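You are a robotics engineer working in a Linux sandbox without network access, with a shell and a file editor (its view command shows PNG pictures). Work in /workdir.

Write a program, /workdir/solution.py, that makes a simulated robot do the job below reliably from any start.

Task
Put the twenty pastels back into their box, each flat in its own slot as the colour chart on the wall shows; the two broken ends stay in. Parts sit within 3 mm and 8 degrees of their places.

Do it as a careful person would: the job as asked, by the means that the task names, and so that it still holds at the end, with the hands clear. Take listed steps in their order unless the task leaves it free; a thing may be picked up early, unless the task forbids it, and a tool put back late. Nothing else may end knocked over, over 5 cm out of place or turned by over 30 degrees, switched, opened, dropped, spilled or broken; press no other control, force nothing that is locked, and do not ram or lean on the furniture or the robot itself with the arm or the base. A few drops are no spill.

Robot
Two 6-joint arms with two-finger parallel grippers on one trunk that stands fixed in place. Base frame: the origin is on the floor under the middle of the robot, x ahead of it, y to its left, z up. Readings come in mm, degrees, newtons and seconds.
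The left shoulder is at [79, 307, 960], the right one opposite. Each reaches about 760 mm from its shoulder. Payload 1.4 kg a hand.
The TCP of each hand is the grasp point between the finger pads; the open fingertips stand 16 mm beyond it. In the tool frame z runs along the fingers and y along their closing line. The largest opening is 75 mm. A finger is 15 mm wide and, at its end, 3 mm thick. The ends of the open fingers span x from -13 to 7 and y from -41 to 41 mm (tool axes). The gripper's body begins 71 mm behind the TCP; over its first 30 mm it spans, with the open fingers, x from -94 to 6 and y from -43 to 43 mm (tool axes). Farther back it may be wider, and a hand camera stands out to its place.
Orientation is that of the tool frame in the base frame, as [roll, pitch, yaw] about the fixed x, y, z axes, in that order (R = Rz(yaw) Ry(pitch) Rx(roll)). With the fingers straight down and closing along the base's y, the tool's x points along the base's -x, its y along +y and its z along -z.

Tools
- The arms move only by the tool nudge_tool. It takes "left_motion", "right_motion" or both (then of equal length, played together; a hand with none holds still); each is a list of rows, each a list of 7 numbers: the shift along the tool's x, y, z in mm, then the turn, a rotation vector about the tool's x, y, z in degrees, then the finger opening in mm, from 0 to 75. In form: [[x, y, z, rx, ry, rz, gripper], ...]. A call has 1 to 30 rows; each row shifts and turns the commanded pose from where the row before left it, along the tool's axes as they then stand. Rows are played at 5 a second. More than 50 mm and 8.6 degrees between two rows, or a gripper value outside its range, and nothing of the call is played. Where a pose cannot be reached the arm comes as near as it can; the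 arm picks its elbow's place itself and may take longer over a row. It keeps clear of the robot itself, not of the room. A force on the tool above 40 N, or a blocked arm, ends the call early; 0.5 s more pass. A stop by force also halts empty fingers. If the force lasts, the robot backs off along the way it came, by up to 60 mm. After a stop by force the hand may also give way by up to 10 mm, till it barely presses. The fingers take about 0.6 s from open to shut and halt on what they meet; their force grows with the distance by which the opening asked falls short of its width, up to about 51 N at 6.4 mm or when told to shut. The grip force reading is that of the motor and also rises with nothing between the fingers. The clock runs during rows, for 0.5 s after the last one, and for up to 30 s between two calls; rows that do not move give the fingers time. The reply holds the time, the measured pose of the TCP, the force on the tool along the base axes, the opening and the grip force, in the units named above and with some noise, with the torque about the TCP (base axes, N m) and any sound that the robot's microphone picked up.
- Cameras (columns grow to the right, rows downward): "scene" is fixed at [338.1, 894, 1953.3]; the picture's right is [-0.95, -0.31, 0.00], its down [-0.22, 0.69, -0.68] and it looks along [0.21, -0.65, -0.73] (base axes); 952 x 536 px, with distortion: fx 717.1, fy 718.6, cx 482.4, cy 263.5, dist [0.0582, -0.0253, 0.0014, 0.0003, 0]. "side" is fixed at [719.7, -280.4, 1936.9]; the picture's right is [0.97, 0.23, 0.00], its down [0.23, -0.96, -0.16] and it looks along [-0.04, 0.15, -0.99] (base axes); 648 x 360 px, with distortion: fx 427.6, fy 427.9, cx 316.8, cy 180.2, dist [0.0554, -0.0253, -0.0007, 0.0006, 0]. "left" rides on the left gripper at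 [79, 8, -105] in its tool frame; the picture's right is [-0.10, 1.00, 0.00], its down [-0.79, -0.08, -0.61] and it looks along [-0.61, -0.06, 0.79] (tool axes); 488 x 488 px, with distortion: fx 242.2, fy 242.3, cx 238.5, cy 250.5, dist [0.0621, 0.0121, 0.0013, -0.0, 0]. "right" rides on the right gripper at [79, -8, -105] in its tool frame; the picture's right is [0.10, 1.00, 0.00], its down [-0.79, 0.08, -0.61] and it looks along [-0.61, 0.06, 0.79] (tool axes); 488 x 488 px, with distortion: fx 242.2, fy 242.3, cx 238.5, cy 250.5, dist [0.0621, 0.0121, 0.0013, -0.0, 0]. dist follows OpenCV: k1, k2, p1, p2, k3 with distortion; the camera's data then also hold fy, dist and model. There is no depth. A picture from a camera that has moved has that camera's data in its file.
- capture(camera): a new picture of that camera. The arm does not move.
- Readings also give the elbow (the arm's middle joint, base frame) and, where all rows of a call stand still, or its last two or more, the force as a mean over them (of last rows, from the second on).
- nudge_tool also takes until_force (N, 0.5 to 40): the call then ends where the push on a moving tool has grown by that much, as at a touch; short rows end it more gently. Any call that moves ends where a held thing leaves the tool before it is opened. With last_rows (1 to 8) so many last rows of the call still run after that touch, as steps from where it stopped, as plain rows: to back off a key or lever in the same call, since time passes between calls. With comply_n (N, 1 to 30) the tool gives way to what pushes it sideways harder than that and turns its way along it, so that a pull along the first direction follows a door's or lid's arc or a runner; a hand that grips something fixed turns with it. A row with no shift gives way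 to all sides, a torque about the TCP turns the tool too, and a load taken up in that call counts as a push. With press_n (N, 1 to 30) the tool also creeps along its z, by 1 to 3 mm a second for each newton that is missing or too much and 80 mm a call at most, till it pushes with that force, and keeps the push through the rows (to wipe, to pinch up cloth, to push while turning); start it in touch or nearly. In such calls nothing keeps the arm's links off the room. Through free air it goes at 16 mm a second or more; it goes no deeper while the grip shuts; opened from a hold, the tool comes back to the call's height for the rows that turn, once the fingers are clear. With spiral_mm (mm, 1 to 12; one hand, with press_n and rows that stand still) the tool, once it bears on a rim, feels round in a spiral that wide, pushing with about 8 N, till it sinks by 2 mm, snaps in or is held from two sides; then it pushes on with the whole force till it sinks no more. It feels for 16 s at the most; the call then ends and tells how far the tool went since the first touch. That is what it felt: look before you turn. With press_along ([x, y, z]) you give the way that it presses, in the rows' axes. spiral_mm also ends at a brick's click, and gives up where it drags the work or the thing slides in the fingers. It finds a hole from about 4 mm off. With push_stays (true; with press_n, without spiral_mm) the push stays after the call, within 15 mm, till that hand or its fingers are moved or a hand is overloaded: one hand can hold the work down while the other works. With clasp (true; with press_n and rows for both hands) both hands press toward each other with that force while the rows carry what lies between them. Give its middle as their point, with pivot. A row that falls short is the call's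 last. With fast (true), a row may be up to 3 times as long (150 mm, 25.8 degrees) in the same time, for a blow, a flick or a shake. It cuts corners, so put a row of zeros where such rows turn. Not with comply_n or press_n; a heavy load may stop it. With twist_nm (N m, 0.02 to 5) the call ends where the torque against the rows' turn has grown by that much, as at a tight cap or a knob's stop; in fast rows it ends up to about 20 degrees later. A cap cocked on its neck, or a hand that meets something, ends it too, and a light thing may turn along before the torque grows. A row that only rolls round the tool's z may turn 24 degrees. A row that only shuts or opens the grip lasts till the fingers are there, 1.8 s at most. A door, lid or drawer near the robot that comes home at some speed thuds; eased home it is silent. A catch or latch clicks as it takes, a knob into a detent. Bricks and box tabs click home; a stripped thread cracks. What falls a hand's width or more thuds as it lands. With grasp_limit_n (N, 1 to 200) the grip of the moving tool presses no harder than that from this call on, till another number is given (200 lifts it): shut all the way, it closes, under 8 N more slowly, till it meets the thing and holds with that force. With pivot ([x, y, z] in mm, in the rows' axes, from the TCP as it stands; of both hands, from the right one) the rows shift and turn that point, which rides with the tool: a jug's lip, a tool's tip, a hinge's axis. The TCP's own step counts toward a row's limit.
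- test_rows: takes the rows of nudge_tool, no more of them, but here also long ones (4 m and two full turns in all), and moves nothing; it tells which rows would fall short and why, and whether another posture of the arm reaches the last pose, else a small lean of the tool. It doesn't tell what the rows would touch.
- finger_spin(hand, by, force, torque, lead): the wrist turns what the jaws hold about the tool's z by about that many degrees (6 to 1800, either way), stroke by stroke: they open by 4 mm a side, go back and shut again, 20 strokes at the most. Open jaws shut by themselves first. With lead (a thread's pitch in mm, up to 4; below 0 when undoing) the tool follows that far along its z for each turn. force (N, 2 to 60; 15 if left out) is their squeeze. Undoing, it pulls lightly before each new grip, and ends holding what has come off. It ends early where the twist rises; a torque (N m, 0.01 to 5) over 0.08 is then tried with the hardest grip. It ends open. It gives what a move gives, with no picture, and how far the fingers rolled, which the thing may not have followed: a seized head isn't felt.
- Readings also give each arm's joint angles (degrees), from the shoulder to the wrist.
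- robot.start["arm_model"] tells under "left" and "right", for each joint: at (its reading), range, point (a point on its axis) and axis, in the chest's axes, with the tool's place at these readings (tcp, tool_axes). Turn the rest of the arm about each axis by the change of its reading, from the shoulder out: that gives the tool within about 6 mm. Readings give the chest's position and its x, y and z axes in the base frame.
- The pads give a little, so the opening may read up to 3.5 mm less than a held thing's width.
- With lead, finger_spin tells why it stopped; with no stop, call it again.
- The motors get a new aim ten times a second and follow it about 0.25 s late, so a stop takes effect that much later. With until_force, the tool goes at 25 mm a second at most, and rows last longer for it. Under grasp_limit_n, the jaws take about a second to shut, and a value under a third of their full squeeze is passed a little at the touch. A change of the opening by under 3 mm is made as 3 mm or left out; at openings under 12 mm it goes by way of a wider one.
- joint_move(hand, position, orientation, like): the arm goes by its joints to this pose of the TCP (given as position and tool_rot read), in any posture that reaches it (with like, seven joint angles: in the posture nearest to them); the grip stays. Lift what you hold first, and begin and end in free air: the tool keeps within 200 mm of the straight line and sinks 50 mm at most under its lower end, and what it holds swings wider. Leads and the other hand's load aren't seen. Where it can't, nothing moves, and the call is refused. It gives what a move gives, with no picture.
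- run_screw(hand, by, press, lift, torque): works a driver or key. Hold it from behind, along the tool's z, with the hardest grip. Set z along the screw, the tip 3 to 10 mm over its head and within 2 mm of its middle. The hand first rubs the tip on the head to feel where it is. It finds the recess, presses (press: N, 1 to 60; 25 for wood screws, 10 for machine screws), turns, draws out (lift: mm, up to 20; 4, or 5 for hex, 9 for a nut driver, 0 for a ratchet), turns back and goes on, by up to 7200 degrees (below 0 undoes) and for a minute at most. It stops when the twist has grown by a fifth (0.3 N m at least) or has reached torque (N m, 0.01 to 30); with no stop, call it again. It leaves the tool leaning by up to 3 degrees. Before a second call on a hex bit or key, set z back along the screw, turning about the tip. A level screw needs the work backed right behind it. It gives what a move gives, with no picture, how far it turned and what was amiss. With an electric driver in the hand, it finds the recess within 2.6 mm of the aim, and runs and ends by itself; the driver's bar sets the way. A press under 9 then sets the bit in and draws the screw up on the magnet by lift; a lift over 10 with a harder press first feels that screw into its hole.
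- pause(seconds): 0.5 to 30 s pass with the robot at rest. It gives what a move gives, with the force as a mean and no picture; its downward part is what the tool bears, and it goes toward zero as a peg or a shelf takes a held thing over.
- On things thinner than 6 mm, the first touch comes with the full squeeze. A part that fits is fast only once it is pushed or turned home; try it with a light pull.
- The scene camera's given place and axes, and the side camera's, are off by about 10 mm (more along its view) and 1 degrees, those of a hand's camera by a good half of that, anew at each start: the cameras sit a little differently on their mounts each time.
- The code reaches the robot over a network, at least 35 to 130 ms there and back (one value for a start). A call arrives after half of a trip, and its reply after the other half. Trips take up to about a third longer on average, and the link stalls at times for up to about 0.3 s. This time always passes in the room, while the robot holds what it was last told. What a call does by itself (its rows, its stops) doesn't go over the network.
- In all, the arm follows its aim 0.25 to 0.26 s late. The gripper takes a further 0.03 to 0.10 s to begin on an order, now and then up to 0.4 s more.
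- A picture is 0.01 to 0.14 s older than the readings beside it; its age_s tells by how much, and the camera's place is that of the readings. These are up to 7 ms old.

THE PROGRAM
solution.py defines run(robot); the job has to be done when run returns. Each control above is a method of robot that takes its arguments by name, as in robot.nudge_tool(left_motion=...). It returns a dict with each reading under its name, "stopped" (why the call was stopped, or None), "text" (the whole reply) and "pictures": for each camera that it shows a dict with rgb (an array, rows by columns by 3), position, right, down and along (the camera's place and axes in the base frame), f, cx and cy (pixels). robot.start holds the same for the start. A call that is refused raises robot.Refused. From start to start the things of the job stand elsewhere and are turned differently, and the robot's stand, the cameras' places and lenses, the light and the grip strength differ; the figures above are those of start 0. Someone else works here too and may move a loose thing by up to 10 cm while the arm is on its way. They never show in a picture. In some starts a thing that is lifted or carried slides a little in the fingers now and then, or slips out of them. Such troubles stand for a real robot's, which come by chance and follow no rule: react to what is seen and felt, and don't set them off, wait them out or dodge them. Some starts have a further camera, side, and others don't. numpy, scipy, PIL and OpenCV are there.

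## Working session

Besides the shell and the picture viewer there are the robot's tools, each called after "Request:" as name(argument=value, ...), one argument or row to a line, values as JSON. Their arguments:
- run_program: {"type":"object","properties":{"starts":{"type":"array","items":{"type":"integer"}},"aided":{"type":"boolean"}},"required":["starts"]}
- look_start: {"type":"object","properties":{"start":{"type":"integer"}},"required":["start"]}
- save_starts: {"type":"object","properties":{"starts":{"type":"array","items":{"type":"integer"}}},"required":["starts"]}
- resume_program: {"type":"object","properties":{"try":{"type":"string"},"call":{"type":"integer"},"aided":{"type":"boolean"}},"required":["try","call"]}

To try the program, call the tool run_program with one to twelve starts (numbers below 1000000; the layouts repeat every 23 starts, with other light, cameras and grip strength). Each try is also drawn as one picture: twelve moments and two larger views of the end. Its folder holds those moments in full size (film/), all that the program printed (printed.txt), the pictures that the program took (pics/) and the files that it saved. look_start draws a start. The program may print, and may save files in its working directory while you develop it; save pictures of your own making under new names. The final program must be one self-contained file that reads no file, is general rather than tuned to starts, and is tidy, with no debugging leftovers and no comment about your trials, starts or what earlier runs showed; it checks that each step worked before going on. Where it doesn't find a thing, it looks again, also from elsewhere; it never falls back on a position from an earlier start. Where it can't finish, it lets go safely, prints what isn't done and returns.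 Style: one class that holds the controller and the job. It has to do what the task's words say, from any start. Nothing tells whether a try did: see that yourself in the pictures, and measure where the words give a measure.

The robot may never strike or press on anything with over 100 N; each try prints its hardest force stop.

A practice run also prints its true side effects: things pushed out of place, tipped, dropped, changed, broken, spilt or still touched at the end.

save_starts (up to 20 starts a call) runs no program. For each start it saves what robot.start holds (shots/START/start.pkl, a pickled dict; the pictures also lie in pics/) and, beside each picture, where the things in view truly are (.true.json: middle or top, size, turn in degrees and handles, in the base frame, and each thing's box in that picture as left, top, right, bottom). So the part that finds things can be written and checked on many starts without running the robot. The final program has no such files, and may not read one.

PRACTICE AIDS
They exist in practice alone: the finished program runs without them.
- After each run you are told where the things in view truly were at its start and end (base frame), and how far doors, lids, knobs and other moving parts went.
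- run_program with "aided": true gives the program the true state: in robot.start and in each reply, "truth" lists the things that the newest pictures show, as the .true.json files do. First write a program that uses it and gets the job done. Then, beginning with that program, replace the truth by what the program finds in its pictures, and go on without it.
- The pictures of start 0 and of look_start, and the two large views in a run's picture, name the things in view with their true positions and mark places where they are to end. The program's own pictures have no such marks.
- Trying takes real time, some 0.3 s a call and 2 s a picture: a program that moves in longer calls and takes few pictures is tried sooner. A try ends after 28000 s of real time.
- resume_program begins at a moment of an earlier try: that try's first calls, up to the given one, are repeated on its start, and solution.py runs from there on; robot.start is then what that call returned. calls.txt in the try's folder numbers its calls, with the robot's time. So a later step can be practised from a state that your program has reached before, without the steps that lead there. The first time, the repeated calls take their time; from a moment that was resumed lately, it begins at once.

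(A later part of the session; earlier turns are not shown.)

View /workdir/v/a.png

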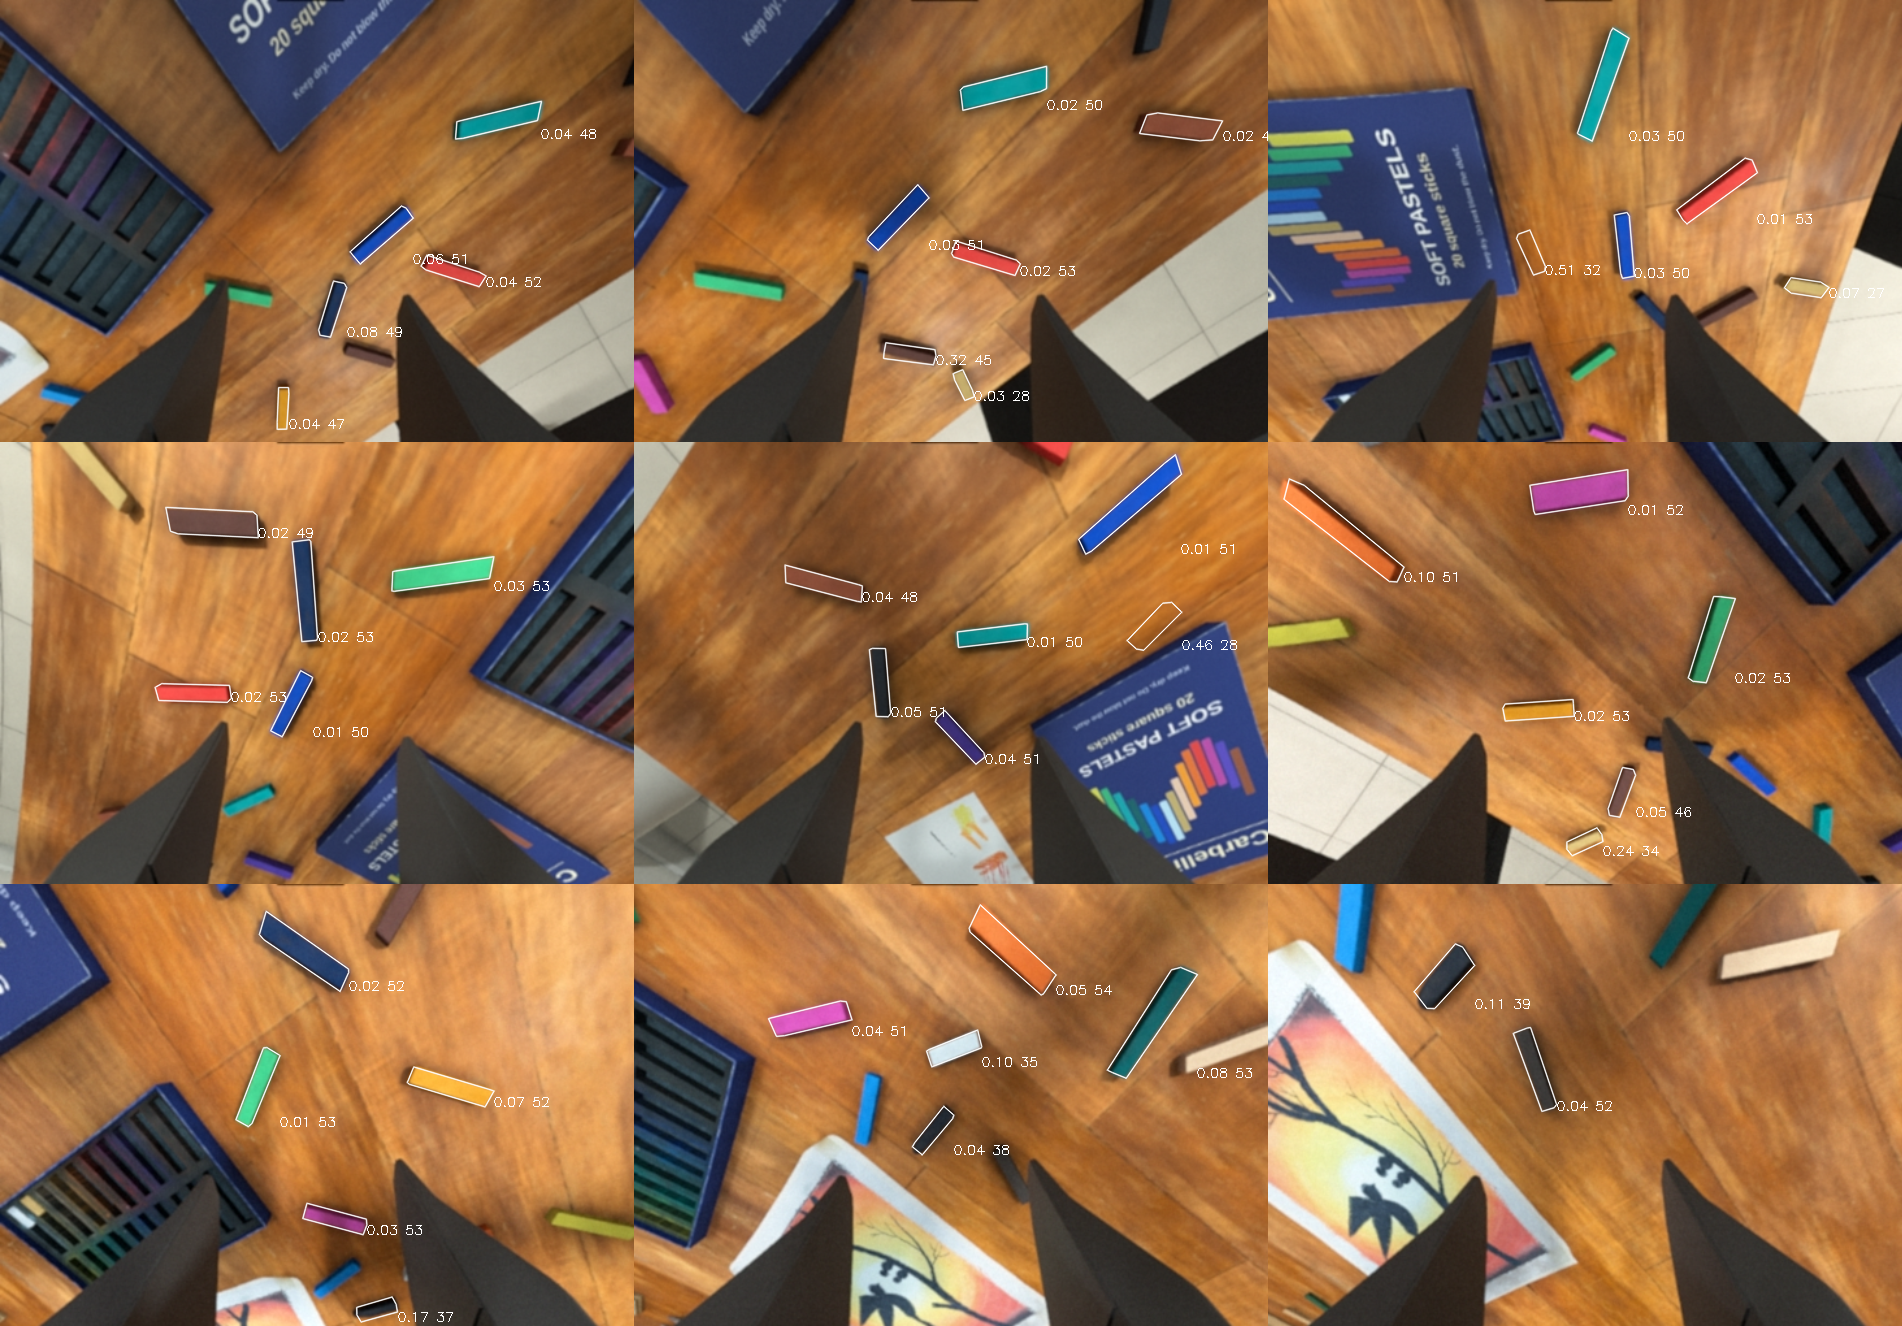

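```bash
cd /workdir && ls && cat p0_head.py consts.py p1_arm.py
```

```text
consts.py
dev.py
e1.py
e2.py
e3.py
exp_base.py
free.pkl
kin.py
p0_head.py
p1_arm.py
p2_calib.py
p3_pastel.py
past.pkl
pics
runs
sfm.py
sfm17.pkl
shots
solution.py
start0
summ.py
t1.py
t10.py
t11.py
t12.py
t13.py
t14.py
t15.py
t16.py
t17.py
t18.py
t19.py
t2.py
t20.py
t21.py
t22.py
t23.py
t24.py
t25.py
t26.py
t27.py
t28.py
t29.py
t3.py
t4.py
t5.py
t6.py
t7.py
t8.py
t9.py
v
"""Put twenty pastels back into their box, each into the slot that the colour chart gives it."""
from types import SimpleNamespace as Record

import cv2
import numpy as np
from scipy.ndimage import map_coordinates
from scipy.optimize import linear_sum_assignment
from scipy.spatial.transform import Rotation

HANDS = ('left', 'right')
JOINTS = [0, 1, 3, 4, 5, 6]     # the readings that belong to real joints
TABLE = 760.0                   # the calibration makes this the height of the table top
DOWN = np.diag([-1.0, 1.0, -1.0])


def turn(vector):
    return cv2.Rodrigues(np.asarray(vector, float))[0]


def turn_of(matrix):
    return Rotation.from_matrix(matrix).as_rotvec()


def frame(rotation=np.eye(3), position=(0, 0, 0)):
    result = np.eye(4)
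    result[:3, :3], result[:3, 3] = rotation, position
    return result


def twist(values):
    """Frame from a shift in mm and a rotation vector in degrees."""
    return frame(turn(np.radians(values[3:])), values[:3])


def flat(x, y, yaw, z=TABLE):
    return twist([x, y, z, 0, 0, yaw])


def yaw_of(pose):
    return np.degrees(np.arctan2(pose[1, 0], pose[0, 0]))


def apply(pose, points):
    return np.asarray(points, float) @ pose[:3, :3].T + pose[:3, 3]


def inverse(pose):
    return frame(pose[:3, :3].T, -pose[:3, :3].T @ pose[:3, 3])


def tool_pose(position, yaw, lean=0.0, roll=0.0):
    """Fingers down; at yaw 0 the camera is on the robot's side and a lean points the fingers away from it."""
    return frame(Rotation.from_euler('ZYX', [yaw, -lean, roll], degrees=True).as_matrix() @ DOWN, position)


def fit(residuals, x, scale, rounds, steps=1e-3):
    """Gauss-Newton; residuals(x) gives the data's misfit, weighted against outliers, and the priors' misfit."""
    x = np.array(x, float)
    for width in np.broadcast_to(scale, rounds):
        data, prior = residuals(x)
        now = np.r_[data, prior]
        slope = np.array([(np.concatenate(residuals(x + step)) - now) / steps for step in steps * np.eye(len(x))])
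        weight = np.r_[1 / (1 + (data / width) ** 2), np.ones(len(prior))]
        x -= np.linalg.solve((slope * weight) @ slope.T, (slope * weight) @ now)
    return x


class PastelJob:
GAMMA=2.2
TIP=16.0
TIP_SPAN=78.0
TIP_CORNER=(6.3,0,-2.7)
VIEW_SPREAD=np.array([1.2,1.2,.3,.25,.25,.6])
ERROR_SPREAD=np.r_[8,8,6,1,1,1.5, 2,2,3,3,3, .5,.5,.4, [.06]*6, .4,.4,.4,.6,.6,.6]
ERROR_MEAN=np.r_[0,0,0,0,-.5,0, 0,0,0,0,0, .5,0,.5, .2,.06,0,.05,.07,.07, [0]*6]
SIDE=10.0
HUE_SCALE=np.diag([1/.11,1/.2])
    # ------------------------------------------------------------------ kinematics

    def make_arm(self, hand):
        start = self.robot.start
        model = start['arm_model'][hand]
        axes, origin = np.array(start['chest axes']).T, np.array(start['chest position'])
        axis = np.array(model['axis'])[JOINTS] @ axes.T
        arm = Record(hand=hand, side=1 if hand == 'left' else -1, at=np.array(model['at'])[JOINTS],
                     limits=np.array(model['range'], float)[JOINTS],
                     point=np.array(model['point'])[JOINTS] @ axes.T + origin,
                     axis=axis / np.linalg.norm(axis, axis=1)[:, None],
                     tool=frame(Rotation.from_matrix(axes @ np.array(model['tool_axes']).T).as_matrix(),
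                                axes @ np.array(model['tcp']) + origin),
                     errors=np.zeros(len(ERROR_SPREAD)), opening=75.0)
        picture = start['pictures'][hand]
        arm.mount = inverse(self.read_pose(arm, start)) @ self.picture_pose(picture)
        arm.eye = frame(position=(0, 0, -TIP)) @ arm.mount
        arm.focal = np.array([picture['f'], picture.get('fy', picture['f'])])
        arm.centre = np.array([picture['cx'], picture['cy']])
        arm.dist = np.array(picture.get('dist', np.zeros(5)), float)
        arm.q = arm.aim = self.read_joints(arm, start)
        return arm

    @staticmethod
    def read_pose(arm, reply):
        return frame(Rotation.from_euler('xyz', reply[arm.hand + '_tool_rot'], degrees=True).as_matrix(),
                     reply[arm.hand + '_position'])

    @staticmethod
    def picture_pose(picture):
        axes = np.array([picture[name] for name in ('right', 'down', 'along')]).T
        return frame(Rotation.from_matrix(axes).as_matrix(), picture['position'])

    def read_joints(self, arm, reply):
        return self.refine_joints(arm, np.array(reply[arm.hand + '_joint angles'])[JOINTS], self.read_pose(arm, reply))

    def refine_joints(self, arm, coarse, pose):
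        """Joint angles made to agree with a pose reading, which has finer steps."""
        end, points, axes = self.chain(arm, coarse)
        slope = self.jacobian(end, points, axes)
        return coarse + np.linalg.solve(slope.T @ slope + 0.05 * np.eye(6), slope.T @ self.gap(end, pose))

    @staticmethod
    def chain(arm, q):
        """The tool's pose as the motors read it, with a point on each joint's axis and that axis."""
        rotation, shift, points, axes = np.eye(3), np.zeros(3), [], []
        for point, axis, angle in zip(arm.point, arm.axis, np.radians(q - arm.at)):
            points.append(rotation @ point + shift)
            axes.append(rotation @ axis)
            rotation = rotation @ turn(axis * angle)
            shift = points[-1] - rotation @ point
        return frame(rotation, shift) @ arm.tool, np.array(points), np.array(axes)

    @staticmethod
    def jacobian(end, points, axes):
        return np.radians(np.vstack([np.cross(axes, end[:3, 3] - points).T, 200 * axes.T]))

    @staticmethod
    def gap(pose, goal):
        return np.r_[goal[:3, 3] - pose[:3, 3], 200 * turn_of(goal[:3, :3] @ pose[:3, :3].T)]

    def tip_pose(self, arm, q, slack=np.zeros(6), errors=None):
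        """Where the point between the fingertips truly is: the readings corrected for offsets, sag and backlash."""
        base, offsets, sag, backlash, _ = np.split(arm.errors if errors is None else errors, [6, 11, 14, 20])
        shoulder, elbow, wrist = np.sin(np.radians(np.cumsum(q[1:4])))
        load = np.array([0.55 * shoulder + 0.35 * elbow + 0.1 * wrist, 0.75 * elbow + 0.25 * wrist, wrist])
        true = q + np.r_[0, offsets] + np.r_[0, sag * load, 0, 0] + backlash * slack
        foot = frame(position=arm.point[0])
        return foot @ twist(base) @ inverse(foot) @ self.chain(arm, true)[0] @ frame(position=(0, 0, TIP))

    def camera_pose(self, arm, q, slack=np.zeros(6), errors=None):
        errors = arm.errors if errors is None else errors
        return self.tip_pose(arm, q, slack, errors) @ twist(errors[20:]) @ arm.eye
```

```bash
cd /workdir && cat p2_calib.py p3_pastel.py dev.py
```

```text
    # ------------------------------------------------------------------ camera geometry

    @staticmethod
    def pixels(view, points):
        """Pixel positions of points of the room."""
        local = (np.asarray(points, float) - view.pose[:3, 3]) @ view.pose[:3, :3]
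        n = np.clip(local[..., :2] / np.maximum(local[..., 2:], 1.0), -3, 3)
        k1, k2, p1, p2, _ = view.arm.dist
        x, y = n[..., 0], n[..., 1]
        r2 = x * x + y * y
        gain = 1 + k1 * np.minimum(r2, 2.5) + k2 * np.minimum(r2, 2.5) ** 2
        bent = np.stack([x * gain + 2 * p1 * x * y + p2 * (r2 + 2 * x * x),
                         y * gain + 2 * p2 * x * y + p1 * (r2 + 2 * y * y)], -1)
        return bent * view.arm.focal + view.arm.centre

    @staticmethod
    def rays(arm, pixels):
        """Directions, in the camera's axes, of the rays through these pixels."""
        bent = (np.asarray(pixels, float).reshape(-1, 1, 2) - arm.centre) / arm.focal
        n = cv2.undistortPoints(bent, np.eye(3), arm.dist)[:, 0]
        return np.c_[n, np.ones(len(n))]

    @staticmethod
    def hits(pose, rays, height):
        """Where rays from a camera at this pose meet the level plane of that height."""
        way = rays @ pose[:3, :3].T
        return pose[:3, 3] + way * ((height - pose[2, 3]) / np.minimum(way[:, 2], -1e-3))[:, None]

    def plan_view(self, view, image, plane, size, step):
        """The image laid on a plane: rows along its x, columns along its y, and which of its pixels are in sight."""
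        a, b = [np.arange(-half, half + step / 2, step) for half in size]
        grid = apply(plane, np.stack(np.broadcast_arrays(a[:, None], b[None, :], 0.0), -1))
        where = self.pixels(view, grid).astype(np.float32)
        return (cv2.remap(image, where, None, cv2.INTER_CUBIC), cv2.remap(view.clear, where, None, cv2.INTER_NEAREST) > 0,
                grid)

    # ------------------------------------------------------------------ calibration

    def wood_features(self, view):
        """Marks in the table's grain: their rays, rough places and descriptors."""
        step, half = 0.8, 280
        plane = flat(*view.pose[:2, 3], 0)
        image, clear, _ = self.plan_view(view, view.rgb, plane, (half, half), step)
        image = image.astype(np.float32)
        wood = (clear & (image[..., 0] > 1.4 * image[..., 2]) & (image[..., 0] > 55)).astype(np.float32)
        level = np.log(image[..., :2].sum(2) + 10) * wood
        fine, broad = [cv2.GaussianBlur(level, (0, 0), s) / (cv2.GaussianBlur(wood, (0, 0), s) + 1e-3) for s in (0.9, 8)]
        grain = np.clip(128 + 900 * (fine - broad) * wood, 0, 255).astype(np.uint8)
        marks, descriptors = cv2.SIFT_create(1500, contrastThreshold=0.02, edgeThreshold=15).detectAndCompute(
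            grain, cv2.erode(wood.astype(np.uint8), np.ones((11, 11))))
        if len(marks) < 20:
            return None
        places = apply(plane, [((m.pt[1] - 0.25) * step - half, (m.pt[0] - 0.25) * step - half, 0) for m in marks])
        return Record(rays=apply(inverse(view.pose), places), places=places[:, :2], descriptors=descriptors)

    @staticmethod
    def match_features(a, b, gate):
        near = ((a.places[:, None] - b.places[None]) ** 2).sum(2) < gate ** 2
        found = cv2.BFMatcher().knnMatch(a.descriptors, b.descriptors, 2, near.astype(np.uint8))
        pairs = np.array([(m[0].queryIdx, m[0].trainIdx) for m in found
                          if len(m) == 2 and m[0].distance < 0.8 * m[1].distance])
        if len(pairs) < 12:
            return None
        mapping, good = cv2.findHomography(a.places[pairs[:, 0]], b.places[pairs[:, 1]], cv2.RANSAC, 1.5)
        if mapping is None or good.sum() < 10:
            return None
        pairs = pairs[good[:, 0] > 0]
        return pairs[np.linspace(0, len(pairs) - 1, min(len(pairs), 60)).astype(int)]

    def align_views(self, views):
        """Move the cameras till all views agree on where the marks of the grain lie; gives each view's mark count."""
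        marks = [self.wood_features(view) for view in views]
        owner, rays = [], []
        for i, a in enumerate(marks):
            for j, b in enumerate(marks[:i]):
                pairs = self.match_features(a, b, 90) if a and b else None
                if pairs is not None:
                    owner += [(i, j)] * len(pairs)
                    rays += list(np.stack([a.rays[pairs[:, 0]], b.rays[pairs[:, 1]]], 1))
        if not owner:
            return np.zeros(len(views))
        owner, rays = np.array(owner), np.array(rays)

        def apart(shifts, extra):
            poses = np.array([view.pose @ twist(shift) for view, shift in zip(views, shifts)])[owner]
            poses = poses @ np.array([twist(extra[:6]), twist(extra[6:])])
            way = np.einsum('nkij,nkj->nki', poses[..., :3, :3], rays)
            way *= (TABLE - poses[..., 2:3, 3]) / way[..., 2:]
            spots = poses[..., :2, 3] + way[..., :2]
            return (spots[:, 0] - spots[:, 1]) * 240 / np.linalg.norm(way, axis=2).mean(1)[:, None]

        shifts = np.zeros((len(views), 6))
        stiffness = np.tile([0.05, 0.05, 0.05, 0.2, 0.2, 0.2], len(views)) ** 2
        columns = (owner[:, :, None] * 6 + np.arange(6)).reshape(-1, 12)
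        for width in (30, 15, 6, 3, 1.5, 1, 0.7, 0.7, 0.7, 0.7):
            misfit = apart(shifts, np.zeros(12))
            slope = np.stack([(apart(shifts, step) - misfit) / 1e-3 for step in 1e-3 * np.eye(12)], 2)
            weight = 1 / (1 + (misfit ** 2).sum(1) / width ** 2)
            normal, push = np.diag(stiffness), stiffness * shifts.ravel()
            np.add.at(normal, (columns[:, :, None], columns[:, None]), np.einsum('n,nai,naj->nij', weight, slope, slope))
            np.add.at(push, columns, np.einsum('n,nai,na->ni', weight, slope, misfit))
            shifts -= np.linalg.solve(normal, push).reshape(-1, 6)
        for view, shift in zip(views, shifts):
            view.pose = view.pose @ twist(shift)
        return np.bincount(owner[weight > 0.3].ravel(), minlength=len(views))

    def calibrate(self, views):
        """Fit each arm's errors to the aligned views; gives the views that could be aligned."""
        views = [view for view, count in zip(views, self.align_views(views)) if count >= 60]
        middle = np.array([450, 0, TABLE])

        def scaled(pose, percent):
            return frame(pose[:3, :3], middle + (pose[:3, 3] - middle) * (1 + percent / 100))

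        def misfit(x):
            errors = dict(zip(HANDS, x[1:].reshape(2, -1)))
            gaps = [self.gap(self.camera_pose(view.arm, view.q, view.slack, errors[view.arm.hand]),
                             scaled(view.pose, x[0])) / VIEW_SPREAD for view in views]
            return np.ravel(gaps), np.r_[x[0] / 5, ((x[1:].reshape(2, -1) - ERROR_MEAN) / ERROR_SPREAD).ravel()]

        x = fit(misfit, np.r_[0, ERROR_MEAN, ERROR_MEAN], [100, 20, 5, 3, 3], 5)
        for arm, errors in zip(self.arms, x[1:].reshape(2, -1)):
            arm.errors = errors
        self.dbg = x[0], misfit(x)[0].reshape(-1, 6) * VIEW_SPREAD
        for view in views:
            view.pose = scaled(view.pose, x[0])
        return views

    def find_fingers(self, arm, views):
        """From pictures with the fingers wide open: which pixels they hide and where their tips are."""
        level = np.mean([(view.rgb[..., 0] / 255.0) ** GAMMA for view in views], 0).astype(np.float32)
        level = cv2.GaussianBlur(level, (0, 0), 0.7)
        seen = level > 0.3 * np.median(level[:180])
        seen[:170], seen[340:] = True, False
        _, parts = cv2.connectedComponents((~seen).astype(np.uint8))
        hidden = parts == parts[-1, 0]
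        arm.clear = cv2.erode((~hidden).astype(np.uint8), np.ones((7, 7)), borderValue=0)
        tips = []
        for first, last in ((120, 240), (240, 360)):
            rows, columns = np.nonzero(hidden[:300, first:last])
            row, column = rows.min(), int(round(columns[rows <= rows.min() + 1].mean())) + first
            patch = cv2.resize(level[row - 6:row + 7, column - 8:column + 9], None, fx=10, fy=10,
                               interpolation=cv2.INTER_CUBIC)
            rows, columns = np.nonzero(patch < (np.median(patch[:40]) + patch.min()) / 2)
            tips.append((column - 8.45 + columns[rows < rows.min() + 15].mean() / 10, row - 6.45 + rows.min() / 10))
        a, b = self.rays(arm, tips)
        axes = inverse(arm.mount)[:3, :3]
        normal = np.cross(a, b) / np.linalg.norm(np.cross(a, b))
        across = axes[:, 1] - normal * (normal @ axes[:, 1])
        depths = np.linalg.lstsq(np.c_[-a, b], TIP_SPAN * across, rcond=None)[0]
        axes = turn(np.cross(axes[:, 1], across)) @ axes
        arm.eye = frame(position=TIP_CORNER) @ inverse(frame(axes, (depths[0] * a + depths[1] * b) / 2))

    # ------------------------------------------------------------------ seeing the pastels

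    @staticmethod
    def tones(view):
        """Per pixel: log(red / green), log(green / blue) and log brightness, relative to the wood's in this camera."""
        if getattr(view, 'tones', None) is None:
            level = np.log(cv2.GaussianBlur(view.rgb.astype(np.float32), (0, 0), 0.7) + 6)
            tones = np.dstack([level[..., 0] - level[..., 1], level[..., 1] - level[..., 2], level.mean(2)])
            wood = (view.clear > 0) & (np.abs(tones[..., :2] - view.arm.wood) < (0.2, 0.35)).all(2)
            view.wood = np.median(tones[wood], 0) if wood.sum() > 2000 else np.r_[view.arm.wood, 4.6]
            view.tones = (tones - np.r_[view.arm.wood, view.wood[2]]).astype(np.float32)
        return view.tones

    @staticmethod
    def corners(length):
        return np.array([(x, y, z) for x in (-1, 1) for y in (-1, 1) for z in (-1, 1)]) * (length, SIDE, SIDE) / 2

    def blobs(self, view):
        """Rough poses and lengths of the patches on the table that have a pastel's size and not the wood's hue."""
        tones, clear, grid = self.plan_view(view, self.tones(view), flat(*view.pose[:2, 3], 0, TABLE + SIDE / 2), (300, 300), 1)
        way = grid - view.pose[:3, 3]
        clear &= np.hypot(way[..., 0], way[..., 1]) < -1.6 * way[..., 2]
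        hue = tones[..., :2]
        wood = clear & (np.abs(hue) < (0.15, 0.3)).all(2)
        around = np.dstack([cv2.medianBlur(np.uint8(128 + 250 * hue[..., k] * wood), 41) for k in (0, 1)]) / 250 - 0.51
        odd = np.linalg.norm((hue - around) @ HUE_SCALE, axis=2)
        _, parts, sizes, _ = cv2.connectedComponentsWithStats(
            cv2.morphologyEx(np.uint8((odd > 1) & clear), cv2.MORPH_OPEN, np.ones((5, 5))))
        cut = set(parts[cv2.dilate(np.uint8(~clear), np.ones((3, 3))) > 0])
        found = []
        for label in np.nonzero((sizes[:, 4] > 200) & (sizes[:, 4] < 1900))[0]:
            if label not in cut:
                part = parts == label
                points = grid[part & (odd > 0.4 * np.percentile(odd[part], 80))][:, :2]
                spread, axes = np.linalg.eigh(np.cov(points.T))
                width, length = np.sqrt(12 * spread)
                if 6 < width < 26 and 25 < length < 72:
                    found.append((flat(*points.mean(0), np.degrees(np.arctan2(axes[1, 1], axes[0, 1])), TABLE + SIDE / 2), length))
        return found

    def top_colour(self, view, pose, length):
        points = [(x, y, SIDE / 2) for x in np.linspace(-1, 1, 15) * (length / 2 - 7) for y in (-1.5, 0, 1.5)]
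        column, row = np.clip(np.round(self.pixels(view, apply(pose, points))), 0, len(view.clear) - 1).astype(int).T
        seen = view.clear[row, column] > 0
        return np.median(self.tones(view)[row[seen], column[seen]], 0) if seen.sum() > 10 else None

    def outline_depth(self, view, pose, length, where):
        """How many pixels these image points lie within the outline of a pastel at this pose."""
        corners = self.pixels(view, apply(pose, self.corners(length)))
        hull = corners[cv2.convexHull(corners.astype(np.float32), returnPoints=False)[:, 0]]
        sides = np.roll(hull, -1, 0) - hull
        normals = sides[:, ::-1] * (-1, 1) / (np.linalg.norm(sides, axis=1)[:, None] + 1e-9)
        return (where @ normals.T - (hull * normals).sum(1)).min(1)

    def fit_pastel(self, view, pose, length, colour, spread, length_spread):
        """Fit a pastel's outline to the pixels of its hue; spread says how freely its pose may change, axis by axis."""
        spread = np.r_[spread, length_spread]
        free = spread > 0
        change = np.zeros(7)
        for reach in (10, 5):
            start, size = pose @ twist(change[:6]), length + change[6]
            corners = self.pixels(view, apply(start, self.corners(size)))
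            low, high = np.clip([corners.min(0) - reach, corners.max(0) + reach], 0, len(view.clear)).astype(int)
            where = np.stack(np.meshgrid(np.arange(low[0], high[0]), np.arange(low[1], high[1])), -1).reshape(-1, 2)
            where = where[view.clear[where[:, 1], where[:, 0]] > 0]
            depth = self.outline_depth(view, start, size, where)
            where, depth = where[depth > -reach], depth[depth > -reach]
            if (depth > 0).sum() < 60 or (depth < -2).sum() < 60:
                return None
            hue = self.tones(view)[where[:, 1], where[:, 0], :2] @ HUE_SCALE
            ground = np.median(hue[depth < -2], 0)
            step = colour[:2] @ HUE_SCALE - ground
            share = (hue - ground) @ step / (step @ step + 1e-6)
            stray = np.abs((hue - ground) @ (step[1], -step[0])) / (step @ step + 1e-6)
            share = np.clip(2.2 * share - 0.45, 0, 1) * (stray < 0.6)

            def misfit(x):
                change[free] = x
                inside = self.outline_depth(view, pose @ twist(change[:6]), length + change[6], where)
                return 0.5 + 0.5 * np.tanh(inside / (0.2 * reach)) - share, x / spread[free]

            error = misfit(fit(misfit, change[free], 1.0, 4, 0.02))[0]
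        return Record(pose=pose @ twist(change[:6]), length=length + change[6], change=change,
                      misfit=(error ** 2).sum() / (depth > 0).sum(), pixels=(depth > 0).sum())

    def sightings(self, view):
        """All pastels that lie free on the table in this view."""
        found = []
        for pose, length in self.blobs(view):
            colour = self.top_colour(view, pose, length)
            seen = colour is not None and self.fit_pastel(view, pose, length - 3, colour, (5, 5, 0, 0, 0, 8), 10)
            if seen and seen.misfit < 0.3 and 24 < seen.length < 62:
                seen.colour = self.top_colour(view, seen.pose, seen.length)
                way = view.pose[:3, 3] - seen.pose[:3, 3]
                seen.weight = (way[2] / np.linalg.norm(way)) ** 4
                if seen.colour is not None:
                    found.append(seen)
        return found

    def gather(self, views):
        """The sightings of several views, merged into one record for each pastel."""
        groups = []
        for seen in sorted((s for view in views for s in self.sightings(view)), key=lambda s: -s.weight):
            group = next((g for g in groups if np.linalg.norm(g[0].pose[:3, 3] - seen.pose[:3, 3]) < 11), None)
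            if group:
                group.append(seen)
            else:
                groups.append([seen])
        return [Record(pose=g[0].pose, length=np.median([s.length for s in g[:7]]), count=len(g), all=g,
                       colour=np.median([s.colour for s in g[:7]], 0)) for g in groups]

import pickle,sys,time,glob,os
from PIL import Image
def source():
    parts=sorted(glob.glob('/workdir/p[0-9]*_*.py')); s=open(parts[0]).read()
    s=s.replace("\n\n\ndef turn(vector)","\n"+open('/workdir/consts.py').read()+"\n\ndef turn(vector)",1)
    return s+''.join(open(p).read() for p in parts[1:])
open('/workdir/v/_src.py','w').write(source()); exec(compile(source(),'/workdir/v/_src.py','exec'))
np.set_printoptions(suppress=True,linewidth=220,formatter={'float':lambda x:f'{x:6.2f}'})
def oldlog(path):
    L=pickle.load(open(path+'/log.pkl','rb')); j=PastelJob.__new__(PastelJob); j.robot=Record(start=L[0][2]); j.arms=[j.make_arm(h) for h in HANDS]
    import kin
    V=[]; last=L[0][2]; C=None; A={h:kin.Arm(last,h) for h in HANDS}
    for n,k,r in L:
        if 'left_position' in r: last=r; C=k.get('C')
        for a in j.arms:
            if n=='capture' and a.hand in r['pictures']:
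                q=j.refine_joints(a,j.read_joints(a,last),j.picture_pose(r['pictures'][a.hand])@inverse(a.mount)); qc=np.degrees(A[a.hand].ik(C[a.hand],np.radians(q))[0]); sl=np.tanh((q-qc)/.3)
                V.append(Record(arm=a,q=q,qc=qc,slack=sl,rgb=r['pictures'][a.hand]['rgb'],pose=j.camera_pose(a,q),truth=r.get('truth'),width=last[a.hand+'_gripper_width']))
    for a in j.arms:
        j.find_fingers(a,[v for v in V if v.arm is a and v.width>70][:12])
    for v in V: v.clear=v.arm.clear; v.pose=j.camera_pose(v.arm,v.q,v.slack)
    return j,V
def show(ims,name='a',cols=None):
    if isinstance(ims,list):
        cols=cols or len(ims); ims=ims+[ims[0]*0]*(-len(ims)%cols); ims=np.vstack([np.hstack(ims[i:i+cols]) for i in range(0,len(ims),cols)])
    Image.fromarray(np.clip(ims,0,255).astype(np.uint8)).save(f'/workdir/v/{name}.png')
RUNS=[f'runs/007_start{s}' for s in range(101,109)]+['runs/006_start0','runs/006_start35']
def truth_of(V):
    T={}
    for v in V:
        for t in v.truth or []: T[t['name'].replace(' pastel','')]=t
    return T
def calibrated(r):
    if not os.path.exists(r+'/cal.pkl'):
        j,V=oldlog(r); W=j.calibrate([v for v in V if v.width>70][:24]); pickle.dump((j.arms,W,j.dbg),open(r+'/cal.pkl','wb'))
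    j=PastelJob.__new__(PastelJob); j.arms,W,j.dbg=pickle.load(open(r+'/cal.pkl','rb')); return j,W
def prep(j,W):
    for a in j.arms:
        a.wood=np.array([.39,.56]); U=[v for v in W if v.arm is a]
        for v in U: v.tones=None; j.tones(v)
        a.wood=np.median([v.wood[:2] for v in U],0)
        for v in U: v.tones=None
def similarity(A,B):
    M,_=cv2.estimateAffinePartial2D(np.float32(A),np.float32(B),method=cv2.LMEDS); return M
def outline(im,j,v,pose,L,z=1,col=(255,255,255),off=(0,0)):
    c=(j.pixels(v,apply(pose,j.corners(L)))+.5-off)*z-.5; cv2.polylines(im,[np.round(cv2.convexHull(c.astype(np.float32))*16).astype(np.int32)],True,col,1,cv2.LINE_AA,4); return tuple(c.max(0).astype(int))
```

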